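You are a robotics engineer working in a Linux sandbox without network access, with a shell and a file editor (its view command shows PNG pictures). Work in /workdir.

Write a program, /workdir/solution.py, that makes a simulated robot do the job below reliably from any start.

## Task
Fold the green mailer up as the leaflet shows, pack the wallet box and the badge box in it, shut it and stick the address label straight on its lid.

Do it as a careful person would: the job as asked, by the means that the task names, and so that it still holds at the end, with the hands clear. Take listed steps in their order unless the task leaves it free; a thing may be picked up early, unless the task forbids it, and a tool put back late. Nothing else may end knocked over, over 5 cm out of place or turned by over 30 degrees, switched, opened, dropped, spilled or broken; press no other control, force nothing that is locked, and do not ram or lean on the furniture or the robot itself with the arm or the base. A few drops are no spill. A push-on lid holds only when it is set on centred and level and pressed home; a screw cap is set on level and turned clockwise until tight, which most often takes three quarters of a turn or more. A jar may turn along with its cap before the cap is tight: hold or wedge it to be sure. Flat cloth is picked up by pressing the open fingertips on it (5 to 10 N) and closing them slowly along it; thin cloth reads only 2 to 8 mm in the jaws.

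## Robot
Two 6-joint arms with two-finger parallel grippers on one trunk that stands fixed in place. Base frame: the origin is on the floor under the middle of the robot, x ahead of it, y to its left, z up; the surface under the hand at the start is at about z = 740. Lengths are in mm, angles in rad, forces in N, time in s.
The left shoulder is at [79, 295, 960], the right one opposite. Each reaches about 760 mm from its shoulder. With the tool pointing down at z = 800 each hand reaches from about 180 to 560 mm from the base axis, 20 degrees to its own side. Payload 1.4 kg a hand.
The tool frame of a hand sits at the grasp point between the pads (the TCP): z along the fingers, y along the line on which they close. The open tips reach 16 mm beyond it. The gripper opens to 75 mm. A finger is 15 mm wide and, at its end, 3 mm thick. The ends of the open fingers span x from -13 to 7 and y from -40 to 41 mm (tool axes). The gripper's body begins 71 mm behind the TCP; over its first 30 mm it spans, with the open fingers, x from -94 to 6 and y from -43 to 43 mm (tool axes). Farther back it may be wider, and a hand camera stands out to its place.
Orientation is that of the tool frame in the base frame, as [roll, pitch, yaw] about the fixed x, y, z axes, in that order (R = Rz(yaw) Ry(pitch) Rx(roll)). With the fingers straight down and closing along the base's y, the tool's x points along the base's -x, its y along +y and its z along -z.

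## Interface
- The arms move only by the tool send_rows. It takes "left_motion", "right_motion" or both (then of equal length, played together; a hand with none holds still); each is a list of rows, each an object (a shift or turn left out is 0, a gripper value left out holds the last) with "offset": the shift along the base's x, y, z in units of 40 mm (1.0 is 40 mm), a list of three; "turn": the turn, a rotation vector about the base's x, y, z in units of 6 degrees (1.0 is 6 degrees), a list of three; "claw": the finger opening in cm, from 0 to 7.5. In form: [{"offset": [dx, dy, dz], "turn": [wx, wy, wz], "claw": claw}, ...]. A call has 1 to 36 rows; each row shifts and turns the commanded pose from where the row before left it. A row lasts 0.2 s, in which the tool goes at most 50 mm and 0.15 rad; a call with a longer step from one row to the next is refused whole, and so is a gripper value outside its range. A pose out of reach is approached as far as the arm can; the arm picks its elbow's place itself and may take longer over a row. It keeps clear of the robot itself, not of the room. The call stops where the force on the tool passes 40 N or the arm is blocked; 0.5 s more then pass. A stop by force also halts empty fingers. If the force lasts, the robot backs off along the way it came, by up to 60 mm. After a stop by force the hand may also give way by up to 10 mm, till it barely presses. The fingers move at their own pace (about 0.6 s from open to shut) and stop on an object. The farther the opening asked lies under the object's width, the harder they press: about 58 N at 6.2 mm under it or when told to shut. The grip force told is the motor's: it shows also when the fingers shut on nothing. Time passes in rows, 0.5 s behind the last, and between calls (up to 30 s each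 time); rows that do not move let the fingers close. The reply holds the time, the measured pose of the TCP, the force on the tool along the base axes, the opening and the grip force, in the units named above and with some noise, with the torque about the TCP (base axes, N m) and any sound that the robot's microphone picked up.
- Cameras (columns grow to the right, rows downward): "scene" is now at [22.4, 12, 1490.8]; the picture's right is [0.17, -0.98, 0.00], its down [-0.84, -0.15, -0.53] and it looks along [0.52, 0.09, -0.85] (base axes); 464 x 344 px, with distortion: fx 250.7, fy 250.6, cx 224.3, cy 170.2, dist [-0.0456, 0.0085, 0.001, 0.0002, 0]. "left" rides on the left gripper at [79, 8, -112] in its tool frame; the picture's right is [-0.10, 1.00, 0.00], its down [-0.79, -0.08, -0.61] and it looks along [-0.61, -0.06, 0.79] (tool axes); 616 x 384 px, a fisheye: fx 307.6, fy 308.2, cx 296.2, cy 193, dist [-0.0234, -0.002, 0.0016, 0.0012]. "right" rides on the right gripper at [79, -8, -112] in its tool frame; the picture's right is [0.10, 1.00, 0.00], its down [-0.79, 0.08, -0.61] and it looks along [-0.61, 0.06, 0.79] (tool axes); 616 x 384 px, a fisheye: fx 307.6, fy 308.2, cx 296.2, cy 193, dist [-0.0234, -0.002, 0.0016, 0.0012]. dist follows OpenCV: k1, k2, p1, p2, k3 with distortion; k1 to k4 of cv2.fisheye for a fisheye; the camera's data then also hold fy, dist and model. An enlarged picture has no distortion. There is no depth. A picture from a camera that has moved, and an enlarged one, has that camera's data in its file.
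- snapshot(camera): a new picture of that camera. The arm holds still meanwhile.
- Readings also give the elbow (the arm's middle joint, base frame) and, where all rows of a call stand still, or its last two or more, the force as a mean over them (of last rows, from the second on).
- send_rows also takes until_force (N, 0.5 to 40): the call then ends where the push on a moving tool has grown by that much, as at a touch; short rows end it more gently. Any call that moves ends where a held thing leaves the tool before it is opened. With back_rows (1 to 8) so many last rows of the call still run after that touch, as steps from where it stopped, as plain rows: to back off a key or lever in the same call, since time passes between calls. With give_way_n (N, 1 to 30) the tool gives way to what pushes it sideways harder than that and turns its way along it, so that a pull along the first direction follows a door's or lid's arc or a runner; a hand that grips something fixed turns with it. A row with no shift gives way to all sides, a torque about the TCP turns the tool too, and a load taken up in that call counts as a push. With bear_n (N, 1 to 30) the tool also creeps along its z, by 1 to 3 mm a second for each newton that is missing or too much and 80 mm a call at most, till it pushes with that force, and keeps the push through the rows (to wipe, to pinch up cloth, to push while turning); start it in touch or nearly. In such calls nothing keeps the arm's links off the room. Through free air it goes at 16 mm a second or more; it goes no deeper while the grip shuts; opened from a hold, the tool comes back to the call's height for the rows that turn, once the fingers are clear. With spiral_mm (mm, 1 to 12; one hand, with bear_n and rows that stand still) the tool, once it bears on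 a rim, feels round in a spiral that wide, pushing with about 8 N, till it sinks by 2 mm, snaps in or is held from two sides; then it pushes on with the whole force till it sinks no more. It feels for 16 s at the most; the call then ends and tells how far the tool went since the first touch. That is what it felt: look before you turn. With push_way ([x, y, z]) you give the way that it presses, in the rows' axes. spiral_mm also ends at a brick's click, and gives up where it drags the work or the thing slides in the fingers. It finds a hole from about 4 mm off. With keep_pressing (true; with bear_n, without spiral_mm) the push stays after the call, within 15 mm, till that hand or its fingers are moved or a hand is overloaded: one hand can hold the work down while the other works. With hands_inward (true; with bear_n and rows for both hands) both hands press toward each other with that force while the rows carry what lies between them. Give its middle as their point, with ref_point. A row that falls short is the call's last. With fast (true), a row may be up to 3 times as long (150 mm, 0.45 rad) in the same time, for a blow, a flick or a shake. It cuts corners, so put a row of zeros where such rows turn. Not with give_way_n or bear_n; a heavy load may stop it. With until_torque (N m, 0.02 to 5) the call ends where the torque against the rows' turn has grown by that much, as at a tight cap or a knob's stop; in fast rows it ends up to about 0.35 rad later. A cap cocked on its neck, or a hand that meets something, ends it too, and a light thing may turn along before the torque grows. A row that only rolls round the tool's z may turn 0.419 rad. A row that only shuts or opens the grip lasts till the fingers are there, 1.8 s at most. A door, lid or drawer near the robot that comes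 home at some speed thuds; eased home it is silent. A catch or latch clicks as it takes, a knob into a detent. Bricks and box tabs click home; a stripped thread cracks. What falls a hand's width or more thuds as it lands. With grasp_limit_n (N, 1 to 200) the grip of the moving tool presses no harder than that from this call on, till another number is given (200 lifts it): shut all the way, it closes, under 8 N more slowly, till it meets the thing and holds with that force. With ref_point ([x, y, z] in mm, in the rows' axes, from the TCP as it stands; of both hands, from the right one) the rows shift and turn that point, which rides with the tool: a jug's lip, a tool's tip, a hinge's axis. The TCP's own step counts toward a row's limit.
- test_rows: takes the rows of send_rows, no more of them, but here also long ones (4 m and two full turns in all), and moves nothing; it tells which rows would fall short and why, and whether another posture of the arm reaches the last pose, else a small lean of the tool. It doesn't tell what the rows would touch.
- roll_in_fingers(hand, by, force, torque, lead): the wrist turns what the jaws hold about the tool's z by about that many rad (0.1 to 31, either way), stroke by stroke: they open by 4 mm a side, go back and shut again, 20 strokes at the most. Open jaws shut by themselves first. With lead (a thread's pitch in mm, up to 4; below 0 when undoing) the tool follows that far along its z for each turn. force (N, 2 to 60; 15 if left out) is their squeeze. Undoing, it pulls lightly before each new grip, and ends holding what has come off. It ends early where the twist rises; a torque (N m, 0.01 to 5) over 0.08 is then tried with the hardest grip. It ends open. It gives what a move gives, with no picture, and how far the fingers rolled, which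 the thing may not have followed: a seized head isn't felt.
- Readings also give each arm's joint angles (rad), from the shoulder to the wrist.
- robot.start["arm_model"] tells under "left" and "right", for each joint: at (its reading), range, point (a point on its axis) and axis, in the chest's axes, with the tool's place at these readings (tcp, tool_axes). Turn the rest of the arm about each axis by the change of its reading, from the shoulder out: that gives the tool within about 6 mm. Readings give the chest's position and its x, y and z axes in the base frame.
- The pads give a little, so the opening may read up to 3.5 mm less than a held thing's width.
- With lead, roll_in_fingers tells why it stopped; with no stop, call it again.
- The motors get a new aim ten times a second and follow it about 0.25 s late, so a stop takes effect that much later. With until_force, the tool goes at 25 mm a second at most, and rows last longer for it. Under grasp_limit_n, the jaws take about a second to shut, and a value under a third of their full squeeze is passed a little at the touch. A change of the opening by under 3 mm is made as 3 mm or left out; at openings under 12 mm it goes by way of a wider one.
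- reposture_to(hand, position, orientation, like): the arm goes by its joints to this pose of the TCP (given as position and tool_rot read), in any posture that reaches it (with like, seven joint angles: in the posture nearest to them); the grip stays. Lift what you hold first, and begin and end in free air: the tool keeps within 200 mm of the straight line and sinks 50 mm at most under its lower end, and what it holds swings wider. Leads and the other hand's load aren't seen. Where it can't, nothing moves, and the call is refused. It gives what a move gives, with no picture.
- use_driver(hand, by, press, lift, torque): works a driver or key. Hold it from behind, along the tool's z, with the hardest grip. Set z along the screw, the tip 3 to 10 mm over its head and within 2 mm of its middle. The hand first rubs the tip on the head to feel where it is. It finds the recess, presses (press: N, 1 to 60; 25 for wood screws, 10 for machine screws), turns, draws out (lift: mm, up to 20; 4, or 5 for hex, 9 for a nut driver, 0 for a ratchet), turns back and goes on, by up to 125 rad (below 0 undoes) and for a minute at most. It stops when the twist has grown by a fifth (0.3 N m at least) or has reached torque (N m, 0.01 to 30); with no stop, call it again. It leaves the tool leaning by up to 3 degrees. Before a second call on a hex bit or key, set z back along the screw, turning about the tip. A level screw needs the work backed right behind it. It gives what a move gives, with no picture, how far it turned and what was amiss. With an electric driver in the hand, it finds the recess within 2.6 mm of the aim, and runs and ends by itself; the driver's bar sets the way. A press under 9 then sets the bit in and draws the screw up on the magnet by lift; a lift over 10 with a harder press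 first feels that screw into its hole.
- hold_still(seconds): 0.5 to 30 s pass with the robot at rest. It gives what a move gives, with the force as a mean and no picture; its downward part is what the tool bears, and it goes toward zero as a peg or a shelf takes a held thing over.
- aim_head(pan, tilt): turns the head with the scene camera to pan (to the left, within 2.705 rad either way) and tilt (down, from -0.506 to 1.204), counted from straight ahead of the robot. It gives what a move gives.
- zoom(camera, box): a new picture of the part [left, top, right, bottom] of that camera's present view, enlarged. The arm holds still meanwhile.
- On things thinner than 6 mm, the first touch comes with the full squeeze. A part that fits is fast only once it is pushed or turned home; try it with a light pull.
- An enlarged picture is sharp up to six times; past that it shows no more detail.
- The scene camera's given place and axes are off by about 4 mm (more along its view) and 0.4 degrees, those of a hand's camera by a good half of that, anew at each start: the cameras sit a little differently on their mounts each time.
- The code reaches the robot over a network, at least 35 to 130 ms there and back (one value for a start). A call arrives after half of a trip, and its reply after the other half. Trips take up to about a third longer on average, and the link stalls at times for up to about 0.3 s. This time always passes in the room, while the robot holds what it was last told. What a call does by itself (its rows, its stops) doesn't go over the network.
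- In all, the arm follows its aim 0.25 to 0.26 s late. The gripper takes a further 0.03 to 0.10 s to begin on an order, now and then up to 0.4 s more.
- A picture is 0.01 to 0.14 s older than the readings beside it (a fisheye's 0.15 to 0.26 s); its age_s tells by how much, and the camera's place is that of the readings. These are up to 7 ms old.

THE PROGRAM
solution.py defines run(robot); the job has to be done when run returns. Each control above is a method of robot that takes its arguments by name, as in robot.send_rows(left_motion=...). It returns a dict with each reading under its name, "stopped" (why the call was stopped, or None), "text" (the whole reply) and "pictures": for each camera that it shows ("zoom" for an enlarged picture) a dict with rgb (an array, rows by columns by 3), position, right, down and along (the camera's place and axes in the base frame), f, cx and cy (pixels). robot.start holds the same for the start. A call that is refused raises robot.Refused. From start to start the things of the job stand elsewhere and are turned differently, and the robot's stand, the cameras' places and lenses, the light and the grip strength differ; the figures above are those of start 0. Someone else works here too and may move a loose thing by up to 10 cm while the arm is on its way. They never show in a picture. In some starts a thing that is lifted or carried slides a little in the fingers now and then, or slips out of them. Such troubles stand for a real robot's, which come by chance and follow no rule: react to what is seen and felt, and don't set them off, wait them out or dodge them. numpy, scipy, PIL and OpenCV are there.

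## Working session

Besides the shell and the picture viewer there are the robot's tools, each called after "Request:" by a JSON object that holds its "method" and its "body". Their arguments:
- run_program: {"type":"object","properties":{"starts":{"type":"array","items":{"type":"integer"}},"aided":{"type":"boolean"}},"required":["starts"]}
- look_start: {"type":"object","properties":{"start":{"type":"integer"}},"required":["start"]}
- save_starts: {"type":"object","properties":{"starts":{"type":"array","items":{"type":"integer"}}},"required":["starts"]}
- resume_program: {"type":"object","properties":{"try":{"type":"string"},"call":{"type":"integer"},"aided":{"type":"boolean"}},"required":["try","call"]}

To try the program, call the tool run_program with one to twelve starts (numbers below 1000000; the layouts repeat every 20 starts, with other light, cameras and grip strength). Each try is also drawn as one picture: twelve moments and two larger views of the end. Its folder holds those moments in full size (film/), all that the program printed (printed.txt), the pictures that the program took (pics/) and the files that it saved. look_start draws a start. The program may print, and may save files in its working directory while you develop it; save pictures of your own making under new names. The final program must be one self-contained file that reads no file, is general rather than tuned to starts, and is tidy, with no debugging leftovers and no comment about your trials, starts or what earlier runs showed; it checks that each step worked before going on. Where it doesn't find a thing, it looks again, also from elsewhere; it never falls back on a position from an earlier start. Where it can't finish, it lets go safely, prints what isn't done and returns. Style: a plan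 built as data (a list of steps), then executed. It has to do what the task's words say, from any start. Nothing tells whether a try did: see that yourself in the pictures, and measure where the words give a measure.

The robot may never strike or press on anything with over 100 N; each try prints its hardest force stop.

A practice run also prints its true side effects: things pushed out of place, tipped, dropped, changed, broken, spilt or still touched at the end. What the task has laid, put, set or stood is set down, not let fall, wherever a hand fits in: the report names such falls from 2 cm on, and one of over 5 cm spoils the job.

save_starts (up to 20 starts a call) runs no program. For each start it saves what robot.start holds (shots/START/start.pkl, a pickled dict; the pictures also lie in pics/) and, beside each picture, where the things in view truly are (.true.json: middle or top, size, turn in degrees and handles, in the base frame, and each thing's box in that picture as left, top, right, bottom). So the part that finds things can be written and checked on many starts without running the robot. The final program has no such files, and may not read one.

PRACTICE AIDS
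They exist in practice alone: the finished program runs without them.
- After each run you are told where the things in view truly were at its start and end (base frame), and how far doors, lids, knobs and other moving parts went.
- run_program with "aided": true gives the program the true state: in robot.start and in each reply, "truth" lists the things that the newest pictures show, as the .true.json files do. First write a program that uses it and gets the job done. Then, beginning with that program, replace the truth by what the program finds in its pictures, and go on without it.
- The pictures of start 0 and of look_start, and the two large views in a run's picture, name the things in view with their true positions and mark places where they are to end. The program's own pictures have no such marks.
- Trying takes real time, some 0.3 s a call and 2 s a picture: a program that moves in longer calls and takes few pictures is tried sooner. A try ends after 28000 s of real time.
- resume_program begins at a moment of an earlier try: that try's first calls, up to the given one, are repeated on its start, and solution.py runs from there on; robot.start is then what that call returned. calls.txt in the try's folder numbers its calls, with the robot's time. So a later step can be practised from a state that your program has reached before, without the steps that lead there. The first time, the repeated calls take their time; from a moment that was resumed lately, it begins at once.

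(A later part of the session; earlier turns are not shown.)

```bash
cd /workdir && ls dev tools && cat dev/dbg.py && cat dev/x_dev.py && cat tools/b.sh tools/s.sh
```

```text
dev:
a_core.py
a_core_v1.py
b_blank.py
c_model.py
c_sight.py
c_things.py
cal_dev.py
d_hands.py
d_look.py
dbg.py
e1.py
e10.py
e11.py
e12.py
e13.py
e14.py
e15.py
e16.py
e17.py
e18.py
e19.py
e2.py
e20.py
e21.py
e22.py
e23.py
e24.py
e25.py
e26.py
e27.py
e28.py
e29.py
e3.py
e30.py
e31.py
e32.py
e33.py
e34.py
e35.py
e36.py
e37.py
e38.py
e4.py
e40.py
e5.py
e6.py
e7.py
e8.py
e9.py
e_fold.py
e_move.py
f_pack.py
g_label.py
h_plan.py
kin0.py
lib0.py
old_bear.py
old_clamp.py
variant.txt
x_dev.py
x_help.py

tools:
b.sh
build.sh
calfit.py
calgls.py
calmodel.py
dry.py
dry2.py
env.py
fric.py
full.py
geom.py
l.sh
lab.py
m.sh
mont.py
rect.py
s.sh
t3.py
t4.py
t5.py
tint.py


# ---------------------------------------------------------------- development only
import sys, pickle, time, traceback
np.set_printoptions(precision=1, suppress=True, linewidth=200)
LOG = open('log.txt', 'w', buffering=1)
def log(*a):
    print(*a, file=LOG)
class Spy:
    def __init__(s, robot, calls=0):
        s._r = robot; s.start = robot.start; s.Refused = robot.Refused; s.calls = calls; s.truth = {}; s.last = {}
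        s.eat(robot.start)
    def eat(s, r):
        for t in r.get('truth') or []: s.truth[t['name'].replace('green mailer ', '')] = dict(t, call=s.calls)
        s.last = r
    def __getattr__(s, name):
        f = getattr(s._r, name)
        def g(**kw):
            r = f(**kw); s.calls += 1; s.eat(r)
            extra = [l for l in r['text'].split('\n') if any(w in l for w in ('sound', 'heard', 'click', 'reach', 'stopped', 'thud', 'left the'))]
            if extra: log('   !', s.calls, extra)
            return r
        return g
    def angles(s):
        short = lambda n: ''.join(w[0] for w in n.split()).upper() if n != 'left outer wall' or True else n
        out = ' '.join(f"{short(n)}={t['now']:.1f}" for n, t in sorted(s.truth.items()) if 'now' in t and t['call'] == s.calls and abs(t['now']) > 0.3)
        m = s.truth.get('green mailer')
        return out + (f" M={m['centre']} {m['yaw']} t{m['tilt']}" if m else '')
def state(rig, side, tag='', frame=None):
    a = rig.arms[side]; F = np.eye(4) if frame is None else inv(frame); R = F[:3, :3]
    log(f'[{rig.robot.calls}]', tag, side[0], 'tip', carry(F, a.tip()), 'miss', R @ a.miss(), 'push', R @ a.push(), f'w{a.width:.0f}', rig.robot.angles())
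import types
_m = types.ModuleType('sol'); sys.modules['sol'] = _m
def _register():
    for k, v in list(globals().items()):
        if isinstance(v, type) and v.__module__ in (__name__, 'sol', 'builtins') and k not in ('Spy',) and not k.startswith('_'):
            try: v.__module__ = 'sol'; setattr(_m, k, v)
            except TypeError: pass
def save(name, **things):
    _register()
    rig = things['rig']; robot = rig.robot; rig.robot = None
    pickle.dump(dict(things, calls=robot.calls), open(name + '.pkl', 'wb')); rig.robot = robot
def restore(robot, path):
    _register()
    d = pickle.load(open('/workdir/runs/' + path + '.pkl', 'rb'))
    d['rig'].robot = Spy(robot, d['calls'])
    return d
def keep(view, name):
    cv2.imwrite(name + '.png', view.rgb[:, :, ::-1])
    pickle.dump({k: v for k, v in view.__dict__.items()}, open(name + '.view', 'wb'))

FINE=[False]
_move=Rig.move
def _logged(rig,paths,step=30.0,slips=0,**o):
    o['slips']=slips
    fr=sys._getframe(1); tag=fr.f_code.co_name
    n=len(next(iter(paths.values())))
    groups=[{s:p[i:i+1] for s,p in paths.items()} for i in range(n)] if FINE[0] and tag not in('travel','press','let_go') else [paths]
    for g in groups:
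        try: _move(rig,g,step,**o)
        finally:
            for s in g:
                if tag not in('travel','let_go','press') or np.linalg.norm(rig.arms[s].miss())>9: brief(rig,s,tag)
Rig.move=_logged
_last=['']
def brief(rig,side,tag):
    a=rig.arms[side]; F=inv(HANDS[0].mailer.place) if HANDS else np.eye(4); R=F[:3,:3]; I=lambda v:','.join(str(int(round(x))) for x in v)
    now=set(re.sub(r'\.\d','',rig.robot.angles()).replace(', ',',').replace('] ',']').split()); d=' '.join(sorted(now-set(_last[0]))); _last[0]=now
    log(rig.robot.calls,tag[:5],side[0],I(carry(F,a.tip())),'m'+I(R@a.miss()),'f'+I(R@a.push()),f'w{a.width:.0f}',d)
import re
HANDS=[]
_need=Hands.need
def need(h,score,what):
    if type(h) is Hands: log('  need',what,round(float(score),2))
    _need(h,score,what)
Hands.need=need
TN={n:n for n in PANELS}|{'flap':'tuck flap','left wing':'left lid wing','right wing':'right lid wing'}
short=lambda n:''.join(w[0] for w in n.split()).upper()
PICS=[]
_best=Fit.best
def best(f,shifts):
    r=_best(f,shifts); PICS.append((f.view,r[0],r[1])); return r
Fit.best=best
def seen(h,tag,c0,m=None):
    R=h.rig.robot; t=R.truth
    tr={n:t[TN[n]]['now'] for n in PANELS if 'now' in t.get(TN[n],{}) and t[TN[n]]['call']>c0}
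    m=t.get('green mailer',{})
    old=getattr(h,'_ang',{}); h._ang=dict(h.mailer.angles)
    log(tag,' '.join(f"{short(n)}={a:.0f}"+(f"({tr[n]:.0f})" if n in tr and abs(tr[n]-a)>3 else '' if n in tr else '?') for n,a in h.mailer.angles.items() if abs(a-old.get(n,0))>3 or abs(tr.get(n,a)-a)>10),h.mailer.place[:2,3].round(),round(yaw_of(h.mailer.place)),m.get('centre'),m.get('yaw'),'fit',','.join(f'{p[1]*1000:.0f}' for p in PICS))
    if PICS:
        v=PICS[-1][0]; v.mailer=(h.mailer.place,h.mailer.angles); keep(v,f'{R.calls:03d}{tag}')
    PICS.clear()
def wrap_look(f,tag):
    def g(h,*a):
        c0=h.rig.robot.calls
        try: f(h,*a)
        finally: seen(h,tag,c0)
    return g
look=wrap_look(look,'SEEN'); look_at_lid=wrap_look(look_at_lid,'LID')
def off(h,name,place,per=180):
    t=h.rig.robot.truth.get(name)
    log('AT',name,place[:2,3].round(),round(yaw_of(place)),t and (place[:2,3]-t['centre'][:2]).round(),t and round(wrap(yaw_of(place)-t['yaw'],per),1),t and t['tilt'])
_fb=find_box
def find_box(h,n): _fb(h,n); off(h,n,h.things[n].frame)
_fl=find_label
def find_label(h): _fl(h); off(h,'address label',h.label,360)
_co=come_over
def come_over(h,n,tool,claw):
    if type(h) is not Hands: return _co(h,n,tool,claw)
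    c=h.rig.robot.calls; _l=h.rig.look
    def lk(cam): v=_l(cam); keep(v,f'{c:03d}over'); return v
    h.rig.look=lk
    try: d=_co(h,n,tool,claw)
    finally: del h.rig.look
    log('  over',gap(h.things[n].frame,d@h.things[n].frame)*[1,1,1,57,57,57]); return d
_drag=drag
def drag(h,goal):
    if type(h) is Hands: log('  DRAG to',goal[:2,3].round(),round(yaw_of(goal)))
    _drag(h,goal)
_attempt=attempt
STOP=[None]; PLAN=[]
def attempt(h,step):
    R=h.rig.robot
    if STOP[0] and STOP[0] in step.what: raise Trouble('STOP')
    if h.mailer is not None: HANDS[:]=[h]; h.left_groups=len(PLAN); save(f'{R.calls:03d}',rig=h.rig,hands=h)
    log('==',R.calls,step.what,f"t{R.last.get('clock',0):.0f} cpu{time.process_time():.0f}")
    ok=_attempt(h,step)
    if step.what.startswith('find'): log('edges',h.near,h.left,'leaflet',h.things['leaflet'].frame[:2,3],round(yaw_of(h.things['leaflet'].frame))); keep(h.rig.scene,'scene')
    if 'pack' in step.what or 'label' in step.what:
        n='address label' if 'label' in step.what else step.act[1]; t=R.truth.get(n); M=R.truth.get('green mailer')
        if t and M: log('  IN',n,carry(inv(flat(*M['centre'][:2],M['yaw'])),t['centre']),wrap(t['yaw']-M['yaw'],180),t['tilt'],t['foot_top_z'])
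    return ok
def print(*a): log('PRINT',*a); sys.stdout.write(' '.join(map(str,a))[:150]+'\n')
def go(robot,path=None,stop=None,fine=False):
    STOP[0]=stop; FINE[0]=fine; PLAN[:]=make_plan()
    h=resume(robot,path) if path else Hands(Rig(Spy(robot)))
    if path: del PLAN[:-h.left_groups]
    try: execute(h,PLAN); print('DONE')
    except (Trouble,robot.Refused) as t: h.clear(); print('STOPPED',t)
    h.left_groups=len(PLAN); save(f'{h.rig.robot.calls:03d}',rig=h.rig,hands=h)
    if PLAN: away(h)
def store(h,name): save(name,rig=h.rig,hands=h)
def resume(robot,path):
    d=restore(robot,path); rig=d['rig']
    for s,a in rig.arms.items():
        if not hasattr(a,'wanted'):
            j=a.chain(np.zeros(6))[1]; a.shoulder=np.r_[j[0,:2],j[1,2]]; a.wanted=np.zeros(3); a.claw=a.width
    for s,a in rig.arms.items(): a.adrift=getattr(a,'adrift',False); a.posture=list(robot.start[s+'_joint angles'])
    if not hasattr(rig,'head_error'):
        P=inv(rig.scene_error)@rig.scene.pose; rig.scene.told=P; rig.scene.camera='scene'; rig.head_error=inv(P)@rig.scene.pose; rig.pan=0
    h=d.get('hands') or Hands(rig,Mailer(d['blank'])); HANDS[:]=[h]
    h.room=AMPLE; h.pinch=getattr(h,'pinch',None); h.floor=getattr(h,'floor',CARD); h.near=getattr(h,'near',290); h.left=getattr(h,'left',594)
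    h.things={n:Solid(s.name,s.frame,s.outline,s.low,s.high) for n,s in h.things.items()}; h.mailer=Mailer(h.mailer.place,h.mailer.angles)
    return h
def true_things(h):
    t=h.rig.robot.truth
    for n in ('wallet box','badge box','label feeder'):
        if n in t: x=t[n]; h.things[n]=block(n,flat(*x['centre'][:2],x['yaw']),x['size'])
def shot(h,name,side=None,pts=None):
    m=h.mailer; pts=carry(m.place,[(-110,-70,0),(-110,70,90),(110,70,0),(110,-70,90)] if pts is None else pts)
    keep(h.rig.zoom(h.rig.scene,pts),name+'_s'); log('  shot',name,h.rig.robot.angles())
    if side: keep(h.rig.look(side),name+'_h')
def variant():
    import fcntl
    with open('/workdir/dev/variant.txt','r+') as f:
        fcntl.flock(f,fcntl.LOCK_EX); w=f.read().split(); f.seek(0); f.truncate(); f.write(' '.join(w[1:] or w))
    log('VARIANT',w[0]); return w[0]
def away(h):
    h.rig.robot.aim_head(pan=2.5,tilt=-0.4)
#!/bin/bash
/workdir/tools/build.sh a_core.py b_blank.py c_model.py c_sight.py c_things.py d_hands.py d_look.py e_fold.py e_move.py f_pack.py g_label.py h_plan.py dbg.py x_dev.py "$@"
#!/bin/bash
# summary of runs: tools/s.sh 087 [starts]
r=$1; shift
for d in $( [ $# -gt 0 ] && for s in "$@"; do echo /workdir/runs/${r}_start$s; done || ls -d /workdir/runs/${r}_start* ); do echo "#### $(basename $d)"
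grep -E "${G:-^==|^SEEN|^LID|PRINT|DRAG|^AT|  IN|edges|   !}" $d/log.txt | sed -e 's/  */ /g' -e 's/\[ /[/g' -e 's/\.0\b//g' -e 's/\.\([] ]\)/\1/g' -e 's/ the / /g' -e 's/ cpu[0-9]*//' | cut -c1-${W:-150} | tail -${T:-400}; grep -A8 Traceback $d/printed.txt | tail -6; done
```

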